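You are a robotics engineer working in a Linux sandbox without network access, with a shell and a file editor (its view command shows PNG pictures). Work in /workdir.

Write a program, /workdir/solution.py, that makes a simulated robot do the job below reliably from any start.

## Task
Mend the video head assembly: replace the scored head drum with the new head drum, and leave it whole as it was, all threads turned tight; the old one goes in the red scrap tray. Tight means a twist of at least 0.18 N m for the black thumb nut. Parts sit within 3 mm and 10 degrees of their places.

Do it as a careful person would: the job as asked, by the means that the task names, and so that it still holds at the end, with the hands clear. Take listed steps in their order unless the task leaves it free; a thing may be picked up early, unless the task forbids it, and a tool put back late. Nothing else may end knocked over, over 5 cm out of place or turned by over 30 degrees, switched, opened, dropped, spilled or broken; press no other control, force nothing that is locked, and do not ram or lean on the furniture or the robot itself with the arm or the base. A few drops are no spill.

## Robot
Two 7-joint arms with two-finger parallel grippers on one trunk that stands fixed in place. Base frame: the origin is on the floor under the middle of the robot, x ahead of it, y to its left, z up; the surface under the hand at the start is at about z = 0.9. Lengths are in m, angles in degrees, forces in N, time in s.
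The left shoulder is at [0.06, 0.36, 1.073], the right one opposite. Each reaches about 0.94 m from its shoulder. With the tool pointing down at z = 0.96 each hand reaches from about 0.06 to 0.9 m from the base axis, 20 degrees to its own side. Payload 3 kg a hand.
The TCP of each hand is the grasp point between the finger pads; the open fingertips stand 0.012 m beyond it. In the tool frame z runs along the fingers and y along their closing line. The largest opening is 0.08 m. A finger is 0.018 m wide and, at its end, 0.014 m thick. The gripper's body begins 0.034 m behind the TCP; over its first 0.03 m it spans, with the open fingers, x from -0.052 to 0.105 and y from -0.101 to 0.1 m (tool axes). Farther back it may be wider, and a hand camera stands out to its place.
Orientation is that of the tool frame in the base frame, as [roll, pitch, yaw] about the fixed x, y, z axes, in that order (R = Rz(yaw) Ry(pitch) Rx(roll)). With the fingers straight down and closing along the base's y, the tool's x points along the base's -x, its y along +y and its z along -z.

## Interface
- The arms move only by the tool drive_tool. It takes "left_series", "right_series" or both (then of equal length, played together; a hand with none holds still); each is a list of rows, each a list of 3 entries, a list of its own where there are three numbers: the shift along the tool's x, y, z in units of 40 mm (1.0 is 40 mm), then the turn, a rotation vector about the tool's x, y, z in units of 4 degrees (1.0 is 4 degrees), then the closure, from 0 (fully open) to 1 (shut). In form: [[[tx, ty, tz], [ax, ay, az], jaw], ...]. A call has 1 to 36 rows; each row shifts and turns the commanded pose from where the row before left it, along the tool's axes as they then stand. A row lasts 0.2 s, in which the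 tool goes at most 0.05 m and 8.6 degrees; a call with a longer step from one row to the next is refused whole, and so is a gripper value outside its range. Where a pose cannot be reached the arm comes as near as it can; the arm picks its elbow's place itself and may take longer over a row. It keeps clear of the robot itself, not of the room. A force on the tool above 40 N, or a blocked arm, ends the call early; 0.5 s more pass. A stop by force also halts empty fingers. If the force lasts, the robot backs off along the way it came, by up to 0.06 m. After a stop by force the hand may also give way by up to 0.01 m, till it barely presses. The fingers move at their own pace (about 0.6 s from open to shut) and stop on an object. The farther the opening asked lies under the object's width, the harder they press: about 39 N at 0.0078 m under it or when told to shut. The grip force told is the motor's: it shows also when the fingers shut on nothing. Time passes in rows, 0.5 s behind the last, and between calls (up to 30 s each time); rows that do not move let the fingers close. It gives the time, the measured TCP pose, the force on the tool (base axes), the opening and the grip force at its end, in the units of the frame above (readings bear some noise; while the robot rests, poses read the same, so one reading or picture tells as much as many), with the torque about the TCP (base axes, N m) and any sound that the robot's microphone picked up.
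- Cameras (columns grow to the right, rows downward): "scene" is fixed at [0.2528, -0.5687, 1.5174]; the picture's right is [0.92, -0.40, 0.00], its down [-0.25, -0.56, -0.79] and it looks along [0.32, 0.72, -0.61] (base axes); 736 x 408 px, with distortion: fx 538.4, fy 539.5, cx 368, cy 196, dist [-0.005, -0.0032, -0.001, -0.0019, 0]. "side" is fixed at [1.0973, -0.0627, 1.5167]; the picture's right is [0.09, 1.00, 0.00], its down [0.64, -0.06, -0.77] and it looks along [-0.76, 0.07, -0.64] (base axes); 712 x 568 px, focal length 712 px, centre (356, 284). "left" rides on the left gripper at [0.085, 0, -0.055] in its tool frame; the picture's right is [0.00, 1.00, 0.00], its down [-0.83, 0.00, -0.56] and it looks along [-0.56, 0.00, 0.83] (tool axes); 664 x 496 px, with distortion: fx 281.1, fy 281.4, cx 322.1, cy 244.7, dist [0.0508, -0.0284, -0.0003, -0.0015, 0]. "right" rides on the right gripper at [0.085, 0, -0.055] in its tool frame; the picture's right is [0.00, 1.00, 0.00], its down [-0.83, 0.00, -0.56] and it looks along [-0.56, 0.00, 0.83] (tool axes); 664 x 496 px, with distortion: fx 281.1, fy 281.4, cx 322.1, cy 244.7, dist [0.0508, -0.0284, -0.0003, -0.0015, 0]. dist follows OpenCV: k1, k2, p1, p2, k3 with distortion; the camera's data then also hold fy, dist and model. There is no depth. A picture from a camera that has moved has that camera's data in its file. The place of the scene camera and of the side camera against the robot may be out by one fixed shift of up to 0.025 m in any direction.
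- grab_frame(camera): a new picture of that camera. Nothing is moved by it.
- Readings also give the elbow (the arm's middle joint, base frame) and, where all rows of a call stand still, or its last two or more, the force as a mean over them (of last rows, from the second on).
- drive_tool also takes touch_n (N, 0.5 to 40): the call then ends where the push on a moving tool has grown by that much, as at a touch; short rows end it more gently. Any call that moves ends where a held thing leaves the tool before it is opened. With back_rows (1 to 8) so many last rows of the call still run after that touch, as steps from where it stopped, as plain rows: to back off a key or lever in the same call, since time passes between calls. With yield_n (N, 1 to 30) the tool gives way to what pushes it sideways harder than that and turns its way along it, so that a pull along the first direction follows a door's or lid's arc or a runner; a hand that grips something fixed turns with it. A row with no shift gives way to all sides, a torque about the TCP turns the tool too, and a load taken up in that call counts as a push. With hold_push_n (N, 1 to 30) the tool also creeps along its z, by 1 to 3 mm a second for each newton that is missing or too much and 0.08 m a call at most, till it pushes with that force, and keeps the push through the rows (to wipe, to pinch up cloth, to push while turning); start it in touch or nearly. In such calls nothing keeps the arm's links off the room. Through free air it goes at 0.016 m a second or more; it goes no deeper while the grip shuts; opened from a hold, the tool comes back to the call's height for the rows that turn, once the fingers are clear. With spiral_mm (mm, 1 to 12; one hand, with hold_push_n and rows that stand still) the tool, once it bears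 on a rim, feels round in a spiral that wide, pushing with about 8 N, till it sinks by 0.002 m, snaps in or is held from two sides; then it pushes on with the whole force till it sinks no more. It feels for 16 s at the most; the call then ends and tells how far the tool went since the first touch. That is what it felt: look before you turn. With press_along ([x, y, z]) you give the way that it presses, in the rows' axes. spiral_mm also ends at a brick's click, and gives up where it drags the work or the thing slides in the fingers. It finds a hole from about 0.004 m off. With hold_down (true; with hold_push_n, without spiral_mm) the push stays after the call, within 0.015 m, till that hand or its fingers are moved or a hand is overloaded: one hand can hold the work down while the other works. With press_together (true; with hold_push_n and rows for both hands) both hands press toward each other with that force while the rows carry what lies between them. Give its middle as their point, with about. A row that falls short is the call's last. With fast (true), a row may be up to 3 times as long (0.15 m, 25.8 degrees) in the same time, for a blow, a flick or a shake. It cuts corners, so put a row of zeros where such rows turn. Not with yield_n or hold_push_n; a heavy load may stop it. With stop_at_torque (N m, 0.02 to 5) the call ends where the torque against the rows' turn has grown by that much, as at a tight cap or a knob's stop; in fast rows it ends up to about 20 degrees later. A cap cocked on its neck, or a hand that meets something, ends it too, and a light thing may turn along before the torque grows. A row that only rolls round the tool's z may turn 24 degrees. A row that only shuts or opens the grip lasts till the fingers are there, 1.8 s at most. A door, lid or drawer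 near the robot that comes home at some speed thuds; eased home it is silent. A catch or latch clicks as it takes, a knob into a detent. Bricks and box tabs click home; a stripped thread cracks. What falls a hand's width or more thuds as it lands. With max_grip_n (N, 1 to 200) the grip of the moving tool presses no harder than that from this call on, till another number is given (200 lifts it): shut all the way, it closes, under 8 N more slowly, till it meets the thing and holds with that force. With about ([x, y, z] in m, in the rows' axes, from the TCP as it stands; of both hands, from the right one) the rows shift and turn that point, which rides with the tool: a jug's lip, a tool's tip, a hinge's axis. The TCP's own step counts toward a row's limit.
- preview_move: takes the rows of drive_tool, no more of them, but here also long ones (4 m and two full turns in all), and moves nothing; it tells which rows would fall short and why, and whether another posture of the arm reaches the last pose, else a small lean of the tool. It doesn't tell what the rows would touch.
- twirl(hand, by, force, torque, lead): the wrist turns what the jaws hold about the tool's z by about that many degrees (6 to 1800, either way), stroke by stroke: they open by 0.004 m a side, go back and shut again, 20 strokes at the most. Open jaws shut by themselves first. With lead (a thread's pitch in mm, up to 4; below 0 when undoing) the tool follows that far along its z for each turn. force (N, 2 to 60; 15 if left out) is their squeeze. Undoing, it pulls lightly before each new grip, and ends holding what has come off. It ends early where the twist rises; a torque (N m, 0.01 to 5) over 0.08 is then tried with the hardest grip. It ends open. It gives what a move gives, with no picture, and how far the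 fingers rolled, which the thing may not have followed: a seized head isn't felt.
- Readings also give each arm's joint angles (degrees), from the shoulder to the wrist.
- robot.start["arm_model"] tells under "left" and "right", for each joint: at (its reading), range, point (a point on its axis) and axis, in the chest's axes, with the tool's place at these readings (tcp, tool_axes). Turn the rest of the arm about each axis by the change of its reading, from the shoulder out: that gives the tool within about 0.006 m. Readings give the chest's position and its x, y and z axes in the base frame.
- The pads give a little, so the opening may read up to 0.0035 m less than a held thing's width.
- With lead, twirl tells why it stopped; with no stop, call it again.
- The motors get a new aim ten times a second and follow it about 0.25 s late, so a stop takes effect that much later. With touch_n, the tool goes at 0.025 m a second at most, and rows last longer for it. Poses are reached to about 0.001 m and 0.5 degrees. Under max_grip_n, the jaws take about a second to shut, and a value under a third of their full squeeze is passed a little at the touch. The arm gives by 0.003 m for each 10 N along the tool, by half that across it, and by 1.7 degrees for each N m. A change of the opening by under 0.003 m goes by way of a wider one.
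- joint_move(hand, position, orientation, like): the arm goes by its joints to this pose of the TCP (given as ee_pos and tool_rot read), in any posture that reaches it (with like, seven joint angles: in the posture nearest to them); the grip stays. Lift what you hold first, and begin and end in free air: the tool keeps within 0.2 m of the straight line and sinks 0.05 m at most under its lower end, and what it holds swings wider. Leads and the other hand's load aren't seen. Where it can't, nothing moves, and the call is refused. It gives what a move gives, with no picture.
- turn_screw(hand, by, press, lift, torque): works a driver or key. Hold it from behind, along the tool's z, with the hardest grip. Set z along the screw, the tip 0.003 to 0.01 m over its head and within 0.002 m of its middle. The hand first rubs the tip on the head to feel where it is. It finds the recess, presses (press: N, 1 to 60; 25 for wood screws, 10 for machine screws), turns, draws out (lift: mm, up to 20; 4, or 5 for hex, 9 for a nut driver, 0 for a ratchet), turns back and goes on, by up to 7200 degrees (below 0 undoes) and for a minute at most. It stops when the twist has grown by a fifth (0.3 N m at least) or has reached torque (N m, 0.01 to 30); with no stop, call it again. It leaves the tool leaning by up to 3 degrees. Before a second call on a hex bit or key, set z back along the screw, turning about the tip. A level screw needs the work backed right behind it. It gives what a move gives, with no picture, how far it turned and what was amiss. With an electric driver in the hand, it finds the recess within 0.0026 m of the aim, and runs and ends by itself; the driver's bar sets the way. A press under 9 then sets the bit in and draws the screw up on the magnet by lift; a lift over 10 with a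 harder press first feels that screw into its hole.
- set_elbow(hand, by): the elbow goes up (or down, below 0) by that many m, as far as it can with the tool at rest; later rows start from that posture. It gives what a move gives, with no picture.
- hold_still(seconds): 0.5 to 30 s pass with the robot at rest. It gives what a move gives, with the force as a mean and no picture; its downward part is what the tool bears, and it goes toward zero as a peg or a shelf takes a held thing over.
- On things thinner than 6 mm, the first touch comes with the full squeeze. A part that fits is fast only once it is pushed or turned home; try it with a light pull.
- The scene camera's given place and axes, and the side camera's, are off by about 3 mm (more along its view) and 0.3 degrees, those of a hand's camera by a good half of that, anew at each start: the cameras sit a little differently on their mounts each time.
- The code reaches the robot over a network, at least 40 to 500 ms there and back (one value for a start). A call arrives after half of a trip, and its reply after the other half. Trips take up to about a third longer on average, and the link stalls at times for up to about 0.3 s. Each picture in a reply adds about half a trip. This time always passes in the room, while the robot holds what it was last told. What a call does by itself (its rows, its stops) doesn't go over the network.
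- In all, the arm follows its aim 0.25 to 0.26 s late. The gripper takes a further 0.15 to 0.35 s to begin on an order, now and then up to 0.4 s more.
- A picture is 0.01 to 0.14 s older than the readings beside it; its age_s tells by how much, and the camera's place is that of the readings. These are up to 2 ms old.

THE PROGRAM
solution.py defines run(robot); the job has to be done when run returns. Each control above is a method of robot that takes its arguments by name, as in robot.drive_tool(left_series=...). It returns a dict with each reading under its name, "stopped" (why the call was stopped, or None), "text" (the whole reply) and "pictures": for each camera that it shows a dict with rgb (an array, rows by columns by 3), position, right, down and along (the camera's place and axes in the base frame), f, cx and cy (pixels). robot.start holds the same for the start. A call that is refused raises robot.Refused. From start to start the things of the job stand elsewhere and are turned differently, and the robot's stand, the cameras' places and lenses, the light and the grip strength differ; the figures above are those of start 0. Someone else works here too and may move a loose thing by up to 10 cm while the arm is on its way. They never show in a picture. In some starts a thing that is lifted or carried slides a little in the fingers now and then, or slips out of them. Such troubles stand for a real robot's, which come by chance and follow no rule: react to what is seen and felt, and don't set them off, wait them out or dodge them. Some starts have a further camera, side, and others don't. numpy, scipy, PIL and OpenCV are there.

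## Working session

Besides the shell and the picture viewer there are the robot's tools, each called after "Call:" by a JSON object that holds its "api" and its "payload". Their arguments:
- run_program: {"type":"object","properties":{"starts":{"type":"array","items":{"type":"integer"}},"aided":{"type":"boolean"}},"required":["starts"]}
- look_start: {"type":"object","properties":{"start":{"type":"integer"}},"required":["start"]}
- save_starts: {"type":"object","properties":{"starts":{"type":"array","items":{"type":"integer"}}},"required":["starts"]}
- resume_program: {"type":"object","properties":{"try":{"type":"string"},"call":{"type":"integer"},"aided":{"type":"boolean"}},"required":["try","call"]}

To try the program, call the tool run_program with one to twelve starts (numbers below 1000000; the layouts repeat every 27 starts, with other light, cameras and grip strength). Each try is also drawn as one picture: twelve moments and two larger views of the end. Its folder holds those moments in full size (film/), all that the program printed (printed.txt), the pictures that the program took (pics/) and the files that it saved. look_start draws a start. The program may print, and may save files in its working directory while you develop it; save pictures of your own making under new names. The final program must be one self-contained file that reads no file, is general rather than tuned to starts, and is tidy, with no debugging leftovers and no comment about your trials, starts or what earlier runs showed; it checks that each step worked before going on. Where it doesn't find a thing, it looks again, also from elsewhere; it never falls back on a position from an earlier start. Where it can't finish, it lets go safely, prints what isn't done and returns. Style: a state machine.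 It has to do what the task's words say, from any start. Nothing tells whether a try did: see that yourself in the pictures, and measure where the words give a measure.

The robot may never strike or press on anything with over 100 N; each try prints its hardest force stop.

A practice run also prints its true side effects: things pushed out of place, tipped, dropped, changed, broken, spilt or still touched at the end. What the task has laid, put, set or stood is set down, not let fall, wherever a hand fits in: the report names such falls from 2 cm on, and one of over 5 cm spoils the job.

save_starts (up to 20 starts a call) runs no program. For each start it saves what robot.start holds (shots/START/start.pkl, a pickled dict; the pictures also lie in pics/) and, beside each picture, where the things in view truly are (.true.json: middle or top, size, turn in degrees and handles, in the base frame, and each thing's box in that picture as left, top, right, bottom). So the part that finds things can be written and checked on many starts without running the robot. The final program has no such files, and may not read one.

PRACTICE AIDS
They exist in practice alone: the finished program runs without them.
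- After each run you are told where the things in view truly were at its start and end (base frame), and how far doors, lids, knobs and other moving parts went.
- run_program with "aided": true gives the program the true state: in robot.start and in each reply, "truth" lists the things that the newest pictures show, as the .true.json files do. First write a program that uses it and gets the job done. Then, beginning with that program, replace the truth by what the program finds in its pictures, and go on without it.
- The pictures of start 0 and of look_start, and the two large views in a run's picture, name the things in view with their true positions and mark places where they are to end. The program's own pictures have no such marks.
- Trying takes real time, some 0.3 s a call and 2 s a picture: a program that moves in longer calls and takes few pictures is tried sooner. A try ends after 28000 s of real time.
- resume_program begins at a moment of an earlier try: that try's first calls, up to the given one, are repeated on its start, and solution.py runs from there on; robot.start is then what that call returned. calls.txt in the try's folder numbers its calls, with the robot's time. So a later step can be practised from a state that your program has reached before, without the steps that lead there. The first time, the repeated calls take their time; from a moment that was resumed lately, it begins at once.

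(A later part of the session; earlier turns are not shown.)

```bash
cd /workdir; wc -l src/*.py; cat src/a_things.py src/b_sight.py
```

```text
  247 src/a_things.py
  385 src/b_sight.py
  105 src/c_room.py
  189 src/d_arm.py
  936 src/e_job.py
 1862 total
"""Replaces the scored drum of the video head assembly with the new one.

The hand cameras find every thing by matching a small model of it. A state machine strips
the stand, scraps the old drum and builds the stack up again, checking each step by sight
and by touch. Lengths are in m, angles in degrees, forces in N.
"""
from dataclasses import dataclass, replace
from functools import cache
from itertools import product

import cv2
import numpy as np
from scipy.spatial.transform import Rotation

BENCH = 0.9
UP = np.array([0.0, 0.0, 1.0])
SIDE = {"left": 1, "right": -1}


def turned(yaw):
    return Rotation.from_euler("z", yaw, degrees=True).as_matrix()


def wrap(angle, period=360):
    return (angle + period / 2) % period - period / 2


def heading(vector):
    return np.degrees(np.arctan2(vector[..., 1], vector[..., 0]))


def span(vector):
    """Length of a vector, seen from above."""
    return np.hypot(vector[..., 0], vector[..., 1])


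def grid(*values):
    """All combinations of the values, one flat array for each."""
    return [axis.ravel() for axis in np.meshgrid(*values)]


# ---------------------------------------------------------------------------- the things

WOOD = (145, 110, 75)
TEAL = (54, 73, 82)
PAPER = (190, 178, 165)
SILVER = (150, 142, 135)
GREEN = (48, 95, 53)
BROWN = (112, 84, 66)
BRASS = (160, 112, 24)
BLACK = (28, 26, 27)
ORANGE = (200, 98, 42)
COPPER = (195, 125, 75)
RED = (112, 32, 28)
CLOTH = (73, 95, 120)
DULL = (105, 95, 82)        # between the wood and the stand's plate


@dataclass(frozen=True)
class Shape:
    """An upright cylinder (size: radius) or box (size: two half lengths); a mark if flat."""
    size: tuple
    low: float
    high: float
    colour: tuple = None
    around: tuple = None        # the colour beside it, where its outline is plain to see
    at: tuple = (0.0, 0.0)
    shiny: bool = False         # then any change of colour counts as its outline
    sharp: bool = False         # then its upright sides belong to its outline
    wall: float = 1.0           # its thickness, if it is hollow

    def raised(self, height, x=0.0):
        return replace(self, low=self.low + height, high=self.high + height,
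                       at=(self.at[0] + x, self.at[1]))

    def upended(self, height):
        return replace(self, low=height - self.high, high=height - self.low)

    @cache
    def outline(self, step=0.0015):
        """Points around the shape, anticlockwise from above, and their outward directions."""
        if len(self.size) == 1:
            angles = np.linspace(0, 2 * np.pi, max(20, int(6.3 * self.size[0] / step)), False)
            out = np.c_[np.cos(angles), np.sin(angles)]
            return self.at + self.size[0] * out, out
        points, out = [], []
        for axis, sign in ((0, 1), (1, 1), (0, -1), (1, -1)):
            half = self.size[1 - axis] - 0.0015
            along = np.linspace(-half, half, int(2 * half / step) + 2)
            normal = sign * np.eye(2)[axis]
            points.append(self.at + self.size[axis] * normal + np.outer(along, normal[::-1] * [-1, 1]))
            out.append(np.tile(normal, (len(along), 1)))
        return np.vstack(points), np.vstack(out)

    def beyond(self, points):
        """How far points lie outside its outline; below 0 inside."""
        offset = points[..., :2] - self.at
        if len(self.size) == 1:
            return span(offset) - self.size[0]
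        return np.max(np.abs(offset) - self.size, axis=-1)

    def hides(self, eye, points, inset=0.0008):
        """Which of the points lie behind this shape for an eye."""
        rays = points - eye
        rays = np.where(np.abs(rays) < 1e-9, 1e-9, rays)
        start = eye[:2] - self.at
        faces = np.array([[self.high - inset], [self.low + inset]]) - eye[2]
        first, last = np.clip(np.sort(faces / rays[:, 2], axis=0), 0, 1)
        if len(self.size) == 1:
            length = span(rays) ** 2
            middle = -rays[:, :2] @ start / length
            half = middle ** 2 - (start @ start - (self.size[0] - inset) ** 2) / length
            root = np.sqrt(np.maximum(half, 0))
            return (half > 0) & (np.maximum(first, middle - root) < np.minimum(last, middle + root))
        reach = (np.array(self.size) - inset) * np.sign(rays[:, :2])
        enter, leave = (-reach - start) / rays[:, :2], (reach - start) / rays[:, :2]
        return np.maximum(first, enter.max(1)) < np.minimum(last, leave.min(1))


@dataclass
class Pose:
    """Where the middle of a thing's foot is, and how the thing is turned."""
    position: np.ndarray
    rotation: np.ndarray

    @staticmethod
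    def upright(position, yaw=0.0):
        return Pose(np.array(position, float), turned(yaw))

    @property
    def yaw(self):
        return heading(self.rotation[:, 0])

    @property
    def lean(self):
        return np.degrees(np.arccos(np.clip(self.rotation[2, 2], -1, 1)))

    def to_base(self, points):
        return np.asarray(points) @ self.rotation.T + self.position

    def to_own(self, points):
        return (points - self.position) @ self.rotation

    def turned_about(self, point, rotation):
        """The pose after a turn in its own axes about one of its own points."""
        return self.carrying(Pose(point - rotation @ point, rotation))

    def carrying(self, inner):
        return Pose(self.to_base(inner.position), self.rotation @ inner.rotation)

    def relative(self, outer):
        return Pose(outer.to_own(self.position), outer.rotation.T @ self.rotation)


@dataclass(eq=False)
class Thing:
    name: str
    shapes: list                # its body comes first
    face: float                 # height of the face by which it is searched for
    period: float = 0           # the turn after which it looks the same; 0 if it is round
    width: float = 0.0          # between the fingers
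    seat: tuple = None          # its place on the stand
    signs: tuple = ()           # height, colour and radius of patches that give it away
    proof: float = 0.0          # the share of its outline that must show once it has fallen
    reversible: bool = False    # whether it may stay upside down
    place: str = "bench"        # bench, stand, hand, tray or lost
    askew: bool = False         # it has fallen, and must be set straight on the open bench
    pose: Pose = None

    @property
    def height(self):
        return max(shape.high for shape in self.shapes)

    @property
    def middle(self):
        """The middle of its body, in its own frame."""
        return (self.shapes[0].low + self.shapes[0].high) / 2 * UP

    @property
    def hull(self):
        """Points along the lower and upper rims of its shapes, in its own frame."""
        return np.array([[*point, z] for shape in self.shapes if shape.high > shape.low
                         for point in shape.outline(0.005)[0] for z in (shape.low, shape.high)])

    def disarray(self, up):
        """A cost for letting it go with this direction of its own upward: the work that is left
        once it has come to rest on the nearest face, and the doubt which face that will be."""
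        x, y, z = np.moveaxis(up, -1, 0)
        up = np.stack([x, np.abs(y), z] if self.period else [0 * x, np.hypot(x, y), z], axis=-1)
        faces, work = np.array([UP, [0, 1, 0], [1, 0, 0], -UP]), np.array([0, 3, 5, 6])
        angles = np.degrees(np.arccos(np.clip(up @ faces.T, -1, 1)))
        return np.min(work + 0.05 * angles + 0.2 * np.maximum(angles - 30, 0), axis=-1)

    def turn_over(self):
        """Calls its upper side the lower one."""
        self.pose = Pose(self.pose.to_base(self.height * UP), self.pose.rotation * [1, -1, -1])
        self.signs = [(self.height - height, *look) for height, *look in self.signs]
        self.shapes = [shape.upended(self.height) for shape in self.shapes]


POST = -0.052
PIN = 0.0155
SPINDLE_TOP = 0.092


def make_drum(name, colour, **more):
    shapes = [Shape((0.0275,), 0, 0.016, SILVER),
              Shape((0.0244,), 0.016, 0.016, colour, SILVER),
              Shape((0.008,), 0.016, 0.016, SILVER, colour),
              Shape((0.0043,), 0.016, 0.016, BLACK, SILVER),
              Shape((0.028,), 0, 0, SILVER, WOOD, shiny=True),
              Shape((0.0043,), 0, 0, BLACK, SILVER)]
    signs = [(0.016, colour, 0.022), (0.016, None, 0.004), (0, None, 0.004)]
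    return Thing(name, shapes, face=0.016, width=0.054, seat=(0, 0, 0.05), signs=signs,
                 proof=0.83, **more)


def make_things():
    return dict(
        stand=Thing("stand", [
            Shape((0.065, 0.0549), 0.0049, 0.0162, TEAL, WOOD, at=(-0.003, 0)),
            Shape((0.0582, 0.0101), 0.0179, 0.0179, PAPER, TEAL, at=(-0.003, -0.0421)),
            Shape((0.027,), 0.03, 0.05),
            Shape((0.004,), 0.05, SPINDLE_TOP),
            Shape((0.007,), 0.016, SPINDLE_TOP, at=(POST, 0))], face=0.017, period=360),
        tray=Thing("scrap tray", [Shape((0.0487, 0.0487), 0.002, 0.025, RED, WOOD, wall=0.004)],
                   face=0.014, period=90),
        old=make_drum("scored drum", BROWN, reversible=True, place="stand"),
        new=make_drum("new drum", GREEN),
        flywheel=Thing("flywheel", [
            Shape((0.0208,), 0, 0.012, BRASS, WOOD, sharp=True),
            Shape((0.0043,), 0.012, 0.012, BLACK, BRASS),
            Shape((0.0043,), 0, 0, BLACK, BRASS)],
            face=0.012, width=0.041, seat=(0, 0, 0.066), signs=[(0.006, BRASS, 0.02)],
            proof=0.58, reversible=True, place="stand"),
        nut=Thing("thumb nut", [
            Shape((0.0125,), 0.0035, 0.0137, BLACK, DULL, sharp=True),
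            Shape((0.0078,), 0, 0.0035, BLACK, DULL)],
            face=0.009, width=0.025, seat=(0, 0, 0.078), signs=[(0.0086, BLACK, 0.0125)],
            proof=0.64, place="stand"),
        brush=Thing("brush arm", [
            Shape((0.01, 0.01), 0.001, 0.02, ORANGE, WOOD, sharp=True),
            Shape((0.0235, 0.0039), 0.016, 0.0183, COPPER, WOOD, at=(0.0335, 0), shiny=True)],
            face=0.017, period=360, width=0.02, seat=(POST, 0, 0.081),
            signs=[(0.01, ORANGE, 0.011)], proof=0.69, place="stand"))


# ---------------------------------------------------------------------------------- sight

# Brightness and two colour differences; colour counts for more, as shadows change it less.
OPPONENT = np.array([[0.28, 0.28, 0.28], [1.2, -1.2, 0.0], [0.5, 0.5, -1.0]], np.float32)


def opponent(rgb):
    return 150 * np.log1p(np.asarray(rgb, np.float32) / 40) @ OPPONENT.T


class View:
    """A picture of a hand camera, balanced on the wood of the bench."""

    def __init__(self, picture, mount, opening, screen=None):
        self.picture = picture
        self.mount = mount          # shift and turn of the camera, shared by a hand's views
        self.screen = screen        # (shapes, pose, margin) of a thing that is in the way
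        rgb = cv2.GaussianBlur(picture["rgb"].astype(np.float32), (0, 0), 0.7)
        rows, columns = np.indices(rgb.shape[:2])
        gap = picture["f"] * (opening / 2 - 0.005) / 0.105
        self.clear = (rows < 316) | ((np.abs(columns - picture["cx"]) < gap) & (rows < 462))
        self.rgb = rgb * self.balance(rgb[self.clear & self.like_wood(rgb, 0.1, 0.14)])
        self.colours = opponent(self.rgb)

    @staticmethod
    def balance(beige):
        """Gains that give the wood its usual colour. The floor is beige too, but paler."""
        if len(beige) < 3000:
            return 1
        paleness = beige[:, 2] / beige[:, 0]
        counts, bounds = np.histogram(paleness, np.arange(0.36, 0.68, 0.01))
        counts = np.convolve(counts, np.ones(5), "same")
        first = bounds[np.argmax(counts > min(0.4 * counts.max(), 15000))]
        wood = beige[(paleness > first - 0.02) & (paleness < first + 0.07)]
        return np.float32(WOOD) / np.median(wood, axis=0)

    @staticmethod
    def like_wood(rgb, green, blue):
        red = np.maximum(rgb[..., 0], 1)
        return ((red > 45) & (np.abs(rgb[..., 1] / red - WOOD[1] / WOOD[0]) < green)
                & (np.abs(rgb[..., 2] / red - WOOD[2] / WOOD[0]) < blue))

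    def hued(self, colour, tolerance):
        return span(self.colours[..., 1:] - opponent(colour)[1:]) < tolerance

    def camera(self, mount=None):
        mount = self.mount if mount is None else mount
        axes = np.column_stack([self.picture[key] for key in ("right", "down", "along")])
        return Pose(self.picture["position"] + axes @ mount[:3],
                    axes @ Rotation.from_rotvec(mount[3:]).as_matrix())

    def project(self, points, mount=None):
        """The pixels of points in the base frame; far outside for those out of sight."""
        picture = self.picture
        local = self.camera(mount).to_own(points)
        depth = np.maximum(local[..., 2], 1e-3)
        x, y = local[..., 0] / depth, local[..., 1] / depth
        k1, k2, p1, p2, k3 = picture.get("dist", np.zeros(5))
        square = np.minimum(x * x + y * y, 2.4)
        gain = 1 + square * (k1 + square * (k2 + square * k3))
        u = x * gain + 2 * p1 * x * y + p2 * (square + 2 * x * x)
        v = y * gain + 2 * p2 * x * y + p1 * (square + 2 * y * y)
        pixels = np.stack([picture["f"] * u + picture["cx"],
                           picture.get("fy", picture["f"]) * v + picture["cy"]], axis=-1)
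        return np.where((square < 2.4)[..., None], pixels, -1e3)

    @staticmethod
    def sample(image, pixels):
        return cv2.remap(image, pixels.astype(np.float32), None, cv2.INTER_LINEAR)

    def shows(self, points, mask=None):
        """Which points fall into the picture, clear of the hand and inside the mask."""
        flat = points.reshape(-1, 3)
        mask = self.clear if mask is None else mask & self.clear
        u, v = np.round(self.project(flat)).astype(int).T
        seen = (u > 2) & (v > 2) & (u < mask.shape[1] - 3) & (v < mask.shape[0] - 3)
        seen[seen] = mask[v[seen], u[seen]]
        if self.screen:
            shapes, pose, margin = self.screen
            seen &= ~hidden(shapes, pose.to_own(self.camera().position), pose.to_own(flat), -margin)
        return seen.reshape(points.shape[:-1])


def hidden(shapes, eye, points, inset=0.0008):
    behind = np.zeros(len(points), bool)
    for shape in shapes:
        if shape.high > shape.low:
            behind |= shape.hides(eye, points, inset)
    return behind


def silhouette(shape, eye):
    """Points on the outline of a shape as an eye sees it, and the outline's direction there."""
    rim, out = shape.outline()
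    bevel = min(0.0005, (shape.high - shape.low) / 2)
    facing = np.sum((eye[:2] - rim) * out, axis=1) > 0
    onward = np.c_[-out[:, 1], out[:, 0], np.zeros(len(out))]
    points, along = [], []
    for z, open_face, sign in ((shape.high - bevel, eye[2] > shape.high, 1),
                               (shape.low + bevel, eye[2] < shape.low, -1)):
        edge = facing != open_face
        points.append(np.c_[rim[edge], np.full(edge.sum(), z)])
        along.append(onward[edge] * (sign if open_face else -sign))
    for k in np.flatnonzero(facing != np.roll(facing, 1)) if shape.sharp else ():
        corner = rim[k] if len(shape.size) == 1 else (
            shape.at + (out[k] + out[k - 1]) * (np.array(shape.size) - bevel / 2))
        points.append([[*corner, z] for z in np.arange(shape.low + 0.002, shape.high - 0.001, 0.001)])
        along.append(np.tile(-UP if facing[k] else UP, (len(points[-1]), 1)))
    return np.vstack(points), np.vstack(along)


def visible_edges(shapes, pose, view):
    """The outline points that a view shows (in the thing's frame), the outline's direction
    there and the change of colour that is expected across it."""
    eye = pose.to_own(view.camera().position)
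    parts = [np.zeros((0, 9))]
    for shape in shapes:
        turned_away = shape.low == shape.high and (eye[2] > shape.high) != (shape.high > 0)
        if shape.around and not turned_away:
            points, along = silhouette(shape, eye)
            change = opponent(shape.colour) - opponent(shape.around)
            change *= 0 if shape.shiny else 1 / np.linalg.norm(change)
            alike = [other for other in shapes if other is not shape and other.colour == shape.colour
                     and shape.high > shape.low]
            plain = ~hidden(alike, eye, 2 * points - eye) & ~hidden(shapes, eye, points)
            parts.append(np.c_[points, along, np.tile(change, (len(points), 1))][plain])
    edges = np.vstack(parts)
    edges = edges[view.shows(pose.to_base(edges[:, :3]))]
    return edges[:, :3], edges[:, 3:6], edges[:, 6:]


def trace_edges(shapes, pose, view, reach, mount=None):
    """Looks across each outline for the expected change of colour, within reach pixels."""
    points, along, change = visible_edges(shapes, pose, view)
    if not len(points):
        return points, np.zeros((0, 2)), np.zeros((0, 2)), np.zeros(0, bool)
    pixels = view.project(pose.to_base(points), mount)
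    tangent = view.project(pose.to_base(points + 1e-4 * along), mount) - pixels
    normal = np.c_[-tangent[:, 1], tangent[:, 0]] / np.maximum(span(tangent), 1e-9)[:, None]
    steps = np.arange(-reach - 1.5, reach + 1.6, 0.5)
    profile = view.sample(view.colours, pixels[:, None] + steps[None, :, None] * normal[:, None])
    jump = profile[:, :-4] - profile[:, 4:]
    size = np.linalg.norm(jump, axis=2)
    strength = np.where(change.any(axis=1)[:, None], np.einsum("nkc,nc->nk", jump, change), size)
    inner = strength[:, 1:-1]
    peak = ((inner >= strength[:, :-2]) & (inner > strength[:, 2:]) & (inner > 9)
            & (inner > 0.5 * size[:, 1:-1]))
    offsets = steps[3:-3]
    best = np.argmax(peak * np.sqrt(np.abs(inner)) * (1 - 0.5 * (offsets / reach) ** 2), axis=1)
    before, top, after = (strength[np.arange(len(best)), best + k] for k in range(3))
    shift = offsets[best] + 0.25 * (after - before) / np.maximum(2 * top - before - after, 1e-6)
    return points, normal, pixels + shift[:, None] * normal, peak.any(axis=1)


# How far a fit may be expected to go: shifts in m, then turns in radians.
FLAT = np.array([0.02, 0.02, 0, 0, 0, 0.3])
RAISED = np.array([0.02, 0.02, 0.01, 0, 0, 0.3])
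FREE = np.array([0.02, 0.02, 0.01, 0.1, 0.1, 0.3])
LOOSE = np.array([0.02, 0.02, 0.02, 0.4, 0.4, 0.4])
CONVINCING = 0.5            # the share of its outline by which a thing counts as found
PLAIN = 0.72                # the share that leaves no doubt
MOUNT = np.array([0.002, 0.002, 0.003, 0.003, 0.003, 0.003])


@dataclass
class Match:
    pose: Pose
    mount: np.ndarray
    found: int                  # outline points that lie on an edge in the pictures
    shown: int                  # outline points that the pictures should show

    @property
    def share(self):
        return self.found / max(self.shown, 40)

    @property
    def support(self):
        return self.found - 0.4 * self.shown


def glance(shapes, pose, views):
    """How well a model lies on the pictures as it is."""
    found = np.concatenate([trace_edges(shapes, pose, view, 4)[3] for view in views])
    return Match(pose, views[0].mount, found.sum(), len(found))


def fit(shapes, pose, views, freedom=FLAT, calibrate=False, reaches=(12, 8, 5, 3, 2, 2)):
    """Moves a model, and the camera's mount if asked, until the outlines fit the pictures."""
    spread = np.r_[freedom, MOUNT * calibrate]
    free = np.flatnonzero(spread)
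    start = views[0].mount.copy()
    values = np.r_[np.zeros(6), start * calibrate]

    def posed(v):
        return Pose(pose.position + v[:3], Rotation.from_rotvec(v[3:6]).as_matrix() @ pose.rotation)

    def misses(v):
        model, mount = posed(v), v[6:] if calibrate else None
        return np.concatenate([
            np.sum((view.project(model.to_base(points), mount) - pixels) * normal, axis=1)
            for view, (points, normal, pixels, _) in zip(views, traces)])

    for reach in reaches:
        mount = values[6:] if calibrate else None
        traces = [trace_edges(shapes, posed(values), view, reach, mount) for view in views]
        found = np.concatenate([trace[3] for trace in traces])
        if found.sum() < 20:
            return Match(pose, start, 0, len(found))
        error, step = misses(values), np.zeros(len(free))
        slopes = np.column_stack([misses(values + 1e-3 * spread * np.eye(12)[k]) - error
                                  for k in free]) / 1e-3
        for _ in range(6):
            weight = 0.25 * found / (1 + ((error + slopes @ step) / (0.4 * reach)) ** 2) ** 2
            step = -np.linalg.solve(slopes.T * weight @ slopes + np.eye(len(free)),
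                                    slopes.T * weight @ error + values[free] / spread[free])
        values[free] += step * spread[free]
    return Match(posed(values), values[6:] if calibrate else start,
                 np.sum(found & (np.abs(misses(values)) < 1.5)), len(found))


def plane(xs, ys, z):
    x, y = np.meshgrid(xs, ys, indexing="ij")
    return np.dstack([x, y, np.full_like(x, z)])


def likely_poses(thing, view, foot, centre, radius):
    """Poses at which the thing, drawn from above, resembles a view laid flat on its face."""
    shapes = [shape for shape in thing.shapes if shape.colour and shape.high]
    size = max(span(shape.outline()[0]).max() for shape in shapes) + 0.008
    cell = np.clip(size / 22, 0.0015, 0.004)
    ticks = np.arange(-int(size / cell), int(size / cell) + 1) * cell
    around = np.arange(-radius - size, radius + size, cell)
    ground = plane(centre[0] + around, centre[1] + around, foot + thing.face)
    seen = view.shows(ground)
    rows, columns = (np.flatnonzero(seen.any(axis=axis)) for axis in (1, 0))
    if min(len(rows), len(columns)) < 3:
        return []
    crop = tuple(slice(max(index[0] - len(ticks), 0), index[-1] + len(ticks))
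                 for index in (rows, columns))
    ground, seen = ground[crop], seen[crop]
    flat = np.where(seen[..., None], view.sample(view.colours, view.project(ground)), opponent(WOOD))
    yaws = np.arange(0, thing.period, 10) if thing.period else [0]
    scores = []
    for yaw in yaws:
        points = plane(ticks, ticks, 0) @ turned(yaw)
        drawing = np.tile(opponent(WOOD), (len(ticks), len(ticks), 1))
        for shape in shapes:
            drawing[shape.beyond(points) <= 0] = opponent(shape.colour)
        scores.append(cv2.matchTemplate(flat, drawing, cv2.TM_CCOEFF_NORMED))
    scores = np.array(scores)
    middles = ground[len(ticks) // 2:, len(ticks) // 2:][:scores.shape[1], :scores.shape[2]]
    scores *= seen[len(ticks) // 2:, len(ticks) // 2:][:scores.shape[1], :scores.shape[2]]
    poses = []
    while len(poses) < 5 and scores.max() > 0.35:
        k, i, j = np.unravel_index(scores.argmax(), scores.shape)
        poses.append(Pose.upright([*middles[i, j, :2], foot], yaws[k]))
        alike = np.abs(wrap(np.array(yaws) - yaws[k], thing.period or 360)) < 60
        scores[alike] *= span(middles - middles[i, j]) > 0.6 * size
    return poses


def search(thing, shapes, views, foot, centre, radius, allowed):
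    """The pose of a thing that the views bear out best, or None."""
    tried, best, most = [], None, 0
    for view in views:
        for guess in likely_poses(thing, view, foot, centre, radius):
            if not allowed(guess) or any(
                    span(guess.position - other.position) < 0.008
                    and abs(wrap(guess.yaw - other.yaw, thing.period or 1)) < 8 for other in tried):
                continue
            first = fit(shapes, guess, [view])
            if first.share < CONVINCING:
                continue
            tried.append(first.pose)
            matches = [fit(shapes, first.pose, [other], reaches=(8, 4, 2)) for other in views]
            support = sum(max(match.support, -0.1 * match.shown) for match in matches)
            if support > most and (not thing.seat or has_colour(thing, first.pose, view)):
                best, most = max(matches, key=lambda match: match.found).pose, support
    return best


def likeness(view, colour):
    """How nearly each pixel has a colour, whatever the light; how dark it is if none is given."""
    if colour is None:
        return -view.colours[..., 0] / 100
    offset = (view.colours - opponent(colour)) * np.float32([0.3, 1, 1])
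    scale = 22 + 0.2 * np.linalg.norm(opponent(colour)[1:])
    return np.exp(-np.sum(offset ** 2, axis=2) / scale ** 2)


def patches(views, spots, colour, radius):
    """Those of the spots at which the views agree best on a round patch of this colour."""
    total, seen_by = np.zeros((2, len(spots)))
    circle = np.array([turned(angle)[0, :2] for angle in range(0, 360, 45)])
    for view in views:
        seen = view.shows(spots)
        size = radius * view.picture["f"] / view.camera().to_own(spots[seen])[:, 2, None, None]
        like = cv2.GaussianBlur(likeness(view, colour), (0, 0), 1.0)
        pixels, last = view.project(spots[seen])[:, None], np.array(like.shape[::-1]) - 1
        rings = (np.clip(np.round(pixels + k * size * circle), 0, last) for k in (0.45, 1.6))
        inner, outer = (like.T[tuple(ring.astype(int).T)] for ring in rings)
        contrast = inner.mean(axis=0) - np.sort(outer, axis=0)[4:].mean(axis=0)
        total[seen] += np.sqrt(np.maximum(contrast, 0))
        seen_by += seen
    scores = total / np.maximum(seen_by, 2.5)
    for _ in range(5):
        best = spots[scores.argmax()]
        yield best
        scores[np.linalg.norm(spots - best, axis=1) < max(1.4 * radius, 0.012)] = 0


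def search_fallen(part, views, spots, allowed, guesses):
    """The match that the views bear out best, among the guessed poses and all turns at the
    spots; or None."""
    chance = np.random.default_rng(0)
    twins = Rotation.create_group("O" if part.period else "D1").as_matrix()
    rolls = Rotation.from_euler("x", np.c_[0:181:90 if part.period else 30], degrees=True)
    turns = [turned(yaw) @ roll for roll in rolls.as_matrix()
             for yaw in range(0, 360, 20 if part.period else 30 if abs(roll[2, 2]) < 0.99 else 360)]

    def ranked(matches, count):
        matches = [match for match in matches if allowed(match.pose)]
        return sorted(matches, key=lambda match: -match.support)[:count]

    def fitted(poses, count):
        glances = [glance(part.shapes, pose, views) for pose in poses]
        glances.sort(key=lambda match: -match.support)
        return [fit(part.shapes, match.pose, views, LOOSE, reaches=(12, 7, 4, 2))
                for match in glances[:count]]

    def shaken(pose):
        turn = Rotation.from_rotvec(chance.normal(0, 0.25, 3)).as_matrix()
        pose = pose.turned_about(part.middle, turn)
        return Pose(pose.position + chance.normal(0, [0.004, 0.004, 0.007]), pose.rotation)

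    matches = fitted(guesses, len(guesses))
    for height, colour, radius in part.signs:
        for spot in patches(views, spots, colour, radius):
            poses = [Pose(spot - height * turn[:, 2], turn) for turn in turns
                     if turn[2, 2] * (height - part.middle[2]) > -1e-3]
            matches += ranked(fitted(poses, 4), 1)
    for count in (4, 3, 2, 1):
        matches = ranked(matches, count)
        for k, match in enumerate(matches):
            others = fitted([match.pose.turned_about(part.middle, twin) for twin in twins], 3)
            if match.share < PLAIN:
                others += fitted([shaken(match.pose) for _ in range(40)], 5)
            matches[k], = ranked([match] + others, 1)
    return matches[0] if matches and matches[0].share > CONVINCING else None


def has_colour(thing, pose, view):
    """Whether the top of a part at this pose shows about its own hue."""
    shape = next(shape for shape in thing.shapes if shape.around and shape.high)
    rim = shape.outline()[0]
    points = pose.to_base(np.c_[shape.at + 0.8 * (rim - shape.at), np.full(len(rim), shape.high)])
    points = points[view.shows(points)]
    if not len(points):
        return False
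    colour = np.median(view.sample(view.rgb, view.project(points)[None])[0], axis=0)
    hues = [opponent(rgb)[1:] for rgb in (colour, shape.colour)]
    return np.linalg.norm(hues[0] - hues[1]) < 33 + 0.3 * np.linalg.norm(hues[1])


def hole_turn(pose, views):
    """Turns a drum's pose so that its x axis points at the hole for the pin, if that shows."""
    angles = np.arange(360)
    way = np.c_[np.cos(np.radians(angles)), np.sin(np.radians(angles)), np.zeros(360)]
    points = pose.to_base((PIN + np.linspace(-0.002, 0.002, 5))[:, None, None] * way + 0.016 * UP)
    odd = np.zeros(360)
    for view in views:
        if view.shows(points).all():
            ring = view.sample(view.colours, view.project(points)).mean(axis=0)
            beside = (np.roll(ring, 22, axis=0), np.roll(ring, -22, axis=0))
            odd += np.min([np.linalg.norm(ring - other, axis=1) for other in beside], axis=0)
    near = np.abs(wrap(angles[:, None] - angles))
    odd_near = (near <= 10) @ odd / 21
    peak = odd_near.argmax()
    if odd_near[peak] < max(8, 1.6 * odd_near[near[peak] > 45].max()):
        return None
    weight = np.clip(odd - 0.3 * odd_near[peak], 0, 0.5 * odd_near[peak]) * (near[peak] <= 20)
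    angle = peak + np.average(wrap(angles - peak), weights=weight)
    return Pose(pose.position, pose.rotation @ turned(angle))
```

```bash
cd /workdir; cat src/c_room.py src/d_arm.py
```

```text
# ---------------------------------------------------------------------- room for the hand

def box_points(xs, ys, zs, step=0.008):
    """Points on the underside and the two x faces of a box in the tool's frame."""
    axes = [np.linspace(a, b, int(np.ceil((b - a) / step)) + 1) for a, b in (xs, ys, zs)]
    points = np.stack(np.meshgrid(*axes, indexing="ij"), axis=-1)
    return np.vstack([face.reshape(-1, 3) for face in (points[0], points[-1], points[:, :, -1])])


PALM = np.vstack([box_points((-0.024, 0.024), (-0.103, 0.103), (-0.058, -0.034)),
                  box_points((-0.032, 0.032), (-0.103, 0.103), (-0.1, -0.06), 0.015),
                  box_points((-0.054, -0.03), (-0.017, 0.017), (-0.085, -0.04)),
                  box_points((0.03, 0.075), (-0.006, 0.006), (-0.07, -0.06)),
                  box_points((0.072, 0.112), (-0.014, 0.014), (-0.08, -0.044)),
                  box_points((-0.048, 0.048), (-0.04, 0.04), (-0.22, -0.1), 0.025)])
FINGER = np.vstack([box_points((-0.009, 0.009), (0, 0.015), (-0.004, 0.012), 0.005),
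                    box_points((-0.01, 0.01), (0.008, 0.022), (-0.016, -0.01), 0.005),
                    box_points((-0.011, 0.011), (0.014, 0.028), (-0.034, -0.02), 0.005)])

WRIST = np.array([0.09 * turned(yaw) @ [np.sin(slope), 0, -np.cos(slope)]
                  for yaw in range(0, 360, 30) for slope in (0.3, 0.7, 1.2)])


def hand_points(opening):
    finger = FINGER + [0, opening / 2, 0]
    return np.vstack([PALM, finger, finger * [1, -1, 1]])


class Room:
    """How high things may stand on the bench: space is free where wood shows through it."""

    CELL = 0.004
    XS, YS = np.arange(0.3, 1.1, CELL), np.arange(-0.8, 0.8, CELL)
    LEVELS = np.arange(0, 0.11, 0.012)

    def __init__(self):
        self.ground = plane(self.XS, self.YS, BENCH)
        self.free = np.zeros((len(self.LEVELS),) + self.ground.shape[:2], bool)
        self.seen, self.bare = np.zeros((2,) + self.ground.shape[:2])
        self.edge = self.XS[0]

    def carve(self, view):
        wood = view.like_wood(view.rgb, 0.06, 0.09)
        low = wood | view.hued(RED, 40) | view.hued(CLOTH, 13)
        wood, low = (cv2.erode(np.uint8(mask), np.ones((5, 5))) > 0 for mask in (wood, low))
        for level, free in zip(self.LEVELS, self.free):
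            free[~free] = view.shows(self.ground[~free] + level * UP, low if level > 0.02 else wood)
        self.seen += view.shows(self.ground)
        self.bare += view.shows(self.ground, wood)

    def find_edge(self, inside):
        """Follows the wood from a point on the bench back to the bench's front edge."""
        share = self.bare.sum(axis=1) / np.maximum(self.seen.sum(axis=1), 1)
        front = self.XS <= inside[0]
        self.edge = self.XS[front & (share < 0.25 * share[front].max())].max(initial=self.XS[0])
        self.edge = min(self.edge, inside[0] - 0.04)
        self.free[:, self.XS < self.edge + 0.02] = True

    def forget(self, thing):
        """Takes a thing out of the fixed surroundings; its model stands in for it."""
        self.free[:, thing.shapes[0].beyond(thing.pose.to_own(self.ground)) < 0.02] = True

    def block(self, point):
        """Notes that something low was felt at a point."""
        self.free[:3, span(self.ground - point) < 0.04] = False

    def heights(self, things, highest=0.11):
        """The height of the things on each cell, and of the surroundings up to the highest."""
        heights = np.where(self.free.any(axis=0), self.LEVELS[self.free.argmax(axis=0)], highest)
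        heights = np.minimum(heights, highest)
        for thing in things:
            near = span(self.ground - thing.pose.position) < 0.1
            own, local = thing.pose.to_own(self.ground[near]), heights[near]
            for shape in thing.shapes:
                top = thing.pose.position[2] + shape.high - BENCH
                beyond = shape.beyond(own)
                local = np.maximum(local, top * ((beyond < 0.001) & (beyond > -shape.wall)))
            heights[near] = local
        return heights.astype(np.float32)

    @classmethod
    def widened(cls, heights, margin, lift=0.0):
        size = 2 * round(margin / cls.CELL) + 1
        wide = cv2.dilate(heights, cv2.getStructuringElement(cv2.MORPH_ELLIPSE, (size, size)))
        return wide + lift * (wide > 0)

    @classmethod
    def at(cls, grid, points):
        cells = np.round((points[..., :2] - [cls.XS[0], cls.YS[0]]) / cls.CELL).astype(int)
        cells = np.clip(cells, 0, np.array(grid.shape) - 1)
        return grid[cells[..., 0], cells[..., 1]]


def crowding_of(heights):
    """A measure of how closely points come to what stands on the bench: 1 for each that may
    graze it, and more for each that hits it."""
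    zones = ((heights, 2), (Room.widened(heights, 0.004), 1),
             (Room.widened(heights, 0.016, 0.005), 0.02))

    def crowding(points):
        height = points[..., 2] - BENCH
        return sum(weight * np.sum(height < Room.at(zone, points), axis=-1) for zone, weight in zones)
    return crowding


# ------------------------------------------------------------------------------- the arms

WIDE = 0.08                 # the largest opening
REACH = 0.717               # from the shoulder to the wrist
WRIST_TURN = (-195, 105)    # the left tool's yaw against the arm's direction; right mirrored
GRIP, HARD_GRIP = 30, 50
ROW_SHIFT, ROW_TURN = 0.04, 7.5


class Setback(Exception):
    """A step went wrong in a way that another attempt may put right."""


def tool_rotation(yaw, tilt=0.0):
    """Fingers down; the camera looks toward yaw, and the fingers lean that way by tilt."""
    angles = np.stack(np.broadcast_arrays(yaw, np.negative(tilt)), axis=-1)
    return Rotation.from_euler("ZY", angles, degrees=True).as_matrix() * [-1, 1, -1]


class Arm:
    def __init__(self, robot, name, readings):
        self.robot, self.name = robot, name
        self.readings = readings            # shared by both arms
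        self.side = SIDE[name]
        self.shoulder = np.array([0.06, 0.36 * self.side, 1.073])
        self.mount = np.zeros(6)
        self.calibrated = self.resting = False
        self.jaw = 0.0
        self.part = self.hold = None        # what it holds, and how, in the tool's frame
        self.girth = 0.0                    # the width of that between the fingers

    def reading(self, key):
        return np.array(self.readings[f"{self.name}_{key}"], float)

    @property
    def position(self):
        return self.reading("ee_pos")

    @property
    def pose(self):
        rotation = Rotation.from_euler("xyz", self.reading("tool_rot"), degrees=True)
        return Pose(self.position, rotation.as_matrix())

    @property
    def yaw(self):
        """The tool's yaw, counted on past a half turn as the last joint has it."""
        rough = self.bearing(self.position) + self.side * self.reading("joint angles")[6]
        return rough + wrap(heading(self.pose.rotation[:, 1]) - 90 - rough)

    @property
    def tilt(self):
        return np.degrees(np.arctan2(-self.pose.rotation[2, 0], -self.pose.rotation[2, 2]))

    @property
    def opening(self):
        return float(self.reading("gripper_width"))

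    def bearing(self, position):
        return heading(position - self.shoulder)

    def wrist(self, position, yaw, tilt):
        """Where the wrist has to be for this pose of the tool."""
        along = tool_rotation(yaw, tilt)[..., 2]
        flange = position - 0.207 * along
        outward = np.cross(np.cross(along, flange - self.shoulder), along)
        return flange - 0.088 * outward / np.linalg.norm(outward, axis=-1, keepdims=True)

    def stretch(self, position, yaw, tilt):
        return np.linalg.norm(self.wrist(position, yaw, tilt) - self.shoulder, axis=-1)

    def body(self, points, positions, yaws, tilts):
        """For each pose of the tool: where points that ride with it are, and the wrist's hull."""
        riding = points @ tool_rotation(yaws, tilts).transpose(0, 2, 1) + positions[:, None]
        return np.hstack([riding, self.wrist(positions, yaws, tilts)[:, None] + WRIST])

    def strain(self, position, yaw, tilt):
        """A cost that rises near the limits of reach and wrist, and is infinite beyond."""
        stretch = self.stretch(position, yaw, tilt)
        turn = self.side * (yaw - self.bearing(position))
        spare = np.minimum(turn - WRIST_TURN[0], WRIST_TURN[1] - turn)
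        outward = tilt * np.cos(np.radians(turn))       # far that way the wrist turns over
        cost = (np.maximum(stretch - REACH + 0.025, 0) * 80 + np.maximum(30 - spare, 0) * 0.01
                + np.maximum(outward - 30, 0) * 0.1)
        return np.where((stretch < REACH) & (spare > 0) & (outward < 45), cost, np.inf)

    def within_reach(self, position, yaw, tilt):
        """The position, drawn toward the shoulder as far as is needed to reach it."""
        inward = (self.shoulder - position) * [1, 1, 0]
        options = position + np.outer(np.arange(0, 0.3, 0.002), inward / span(inward))
        return options[np.argmax(self.stretch(options, yaw, tilt) < REACH)]

    def load(self):
        """Points on what it holds, in the tool's frame."""
        return self.hold.to_base(self.part.hull) if self.part else np.zeros((0, 3))

    def call(self, control, **arguments):
        """Runs a control, takes its readings and makes sure that a held part is still held."""
        reply = getattr(self.robot, control)(**arguments)
        self.readings.update(reply)
        if self.part and "held thing" in (reply["stopped"] or ""):
            self.readings.update(self.robot.hold_still(seconds=1.0))
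        if self.part:
            self.part.pose = self.pose.carrying(self.hold)
            if self.opening < self.girth - 0.008:
                part, self.part = self.part, None
                part.place = "lost"
                raise Setback(f"the {part.name} slipped out of the fingers")
        return reply["stopped"]

    def rows(self, way, step=ROW_SHIFT):
        """Rows that lead from the present pose through (position, yaw, tilt) waypoints."""
        rows, rotation = [], self.pose.rotation
        last = np.r_[self.position, self.yaw, self.tilt]
        for position, yaw, tilt in way:
            change = np.r_[position, yaw, tilt] - last
            count = int(max(np.linalg.norm(change[:3]) / step, span(change[3:]) / ROW_TURN)) + 1
            for _ in range(count):
                last = last + change / count
                turn = Rotation.from_matrix(rotation.T @ tool_rotation(*last[3:]))
                turn = turn.as_rotvec(degrees=True)
                turn *= min(1, 8.4 / max(np.linalg.norm(turn), 1e-9))
                rows.append([(change[:3] @ rotation / count / 0.04).tolist(), (turn / 4).tolist(),
                             self.jaw])
                rotation = rotation @ Rotation.from_rotvec(turn, degrees=True).as_matrix()
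        return rows

    def still(self, count):
        return [[[0, 0, 0], [0, 0, 0], self.jaw]] * count

    def drive(self, rows, **options):
        """Plays rows; gives the reason if they were stopped."""
        for first in range(0, len(rows), 36):
            series = {f"{self.name}_series": rows[first:first + 36]}
            stopped = self.call("drive_tool", **series, **options)
            if stopped:
                return stopped
        return None

    def move(self, position, yaw=None, tilt=None, step=ROW_SHIFT, **options):
        yaw, tilt = self.yaw if yaw is None else yaw, self.tilt if tilt is None else tilt
        return self.drive(self.rows([(position, yaw, tilt)], step), **options)

    def settle(self, position, yaw, tilt, tolerance=0.0006):
        """Moves to a pose close by and corrects until the tool stands there."""
        for _ in range(4):
            if (np.linalg.norm(self.position - position) < tolerance
                    and np.hypot(self.yaw - yaw, self.tilt - tilt) < 0.6):
                return
            self.move(position, yaw, tilt, step=0.015)
        if np.linalg.norm(self.position - position) > 0.003:
            raise Setback(f"the {self.name} hand does not get to its place")

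    def rise(self, height, step=0.015, **options):
        """Goes straight up to a height, if it is below that."""
        if self.position[2] < height - 0.002:
            above = self.within_reach(np.r_[self.position[:2], height], self.yaw, self.tilt)
            return self.move(above, step=step, **options)
        return None

    def press(self, force, rows=None, **options):
        """Pushes straight down with a set force."""
        if abs(self.tilt) > 2:
            options["press_along"] = (-UP @ self.pose.rotation).tolist()
        return self.drive(rows or self.still(10), hold_push_n=force, **options)

    def sink(self, force):
        """Pushes down until the tool goes no deeper."""
        for _ in range(6):
            height = self.position[2]
            self.press(force)
            if height - self.position[2] < 0.0007:
                return

    def open(self, opening):
        self.part = None
        self.jaw = float(np.clip(1 - opening / WIDE, 0, 1))
        if abs(self.opening - min(opening, WIDE)) > 0.003:
            self.drive(self.still(1))

    def shut(self, force=GRIP):
        self.jaw = 1.0
        self.drive(self.still(1), max_grip_n=force)

    def look(self):
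        picture = self.robot.grab_frame(camera=self.name)["pictures"][self.name]
        screen = (self.part.shapes, self.part.pose, 0.003) if self.part else None
        return View(picture, self.mount, self.opening, screen)
```

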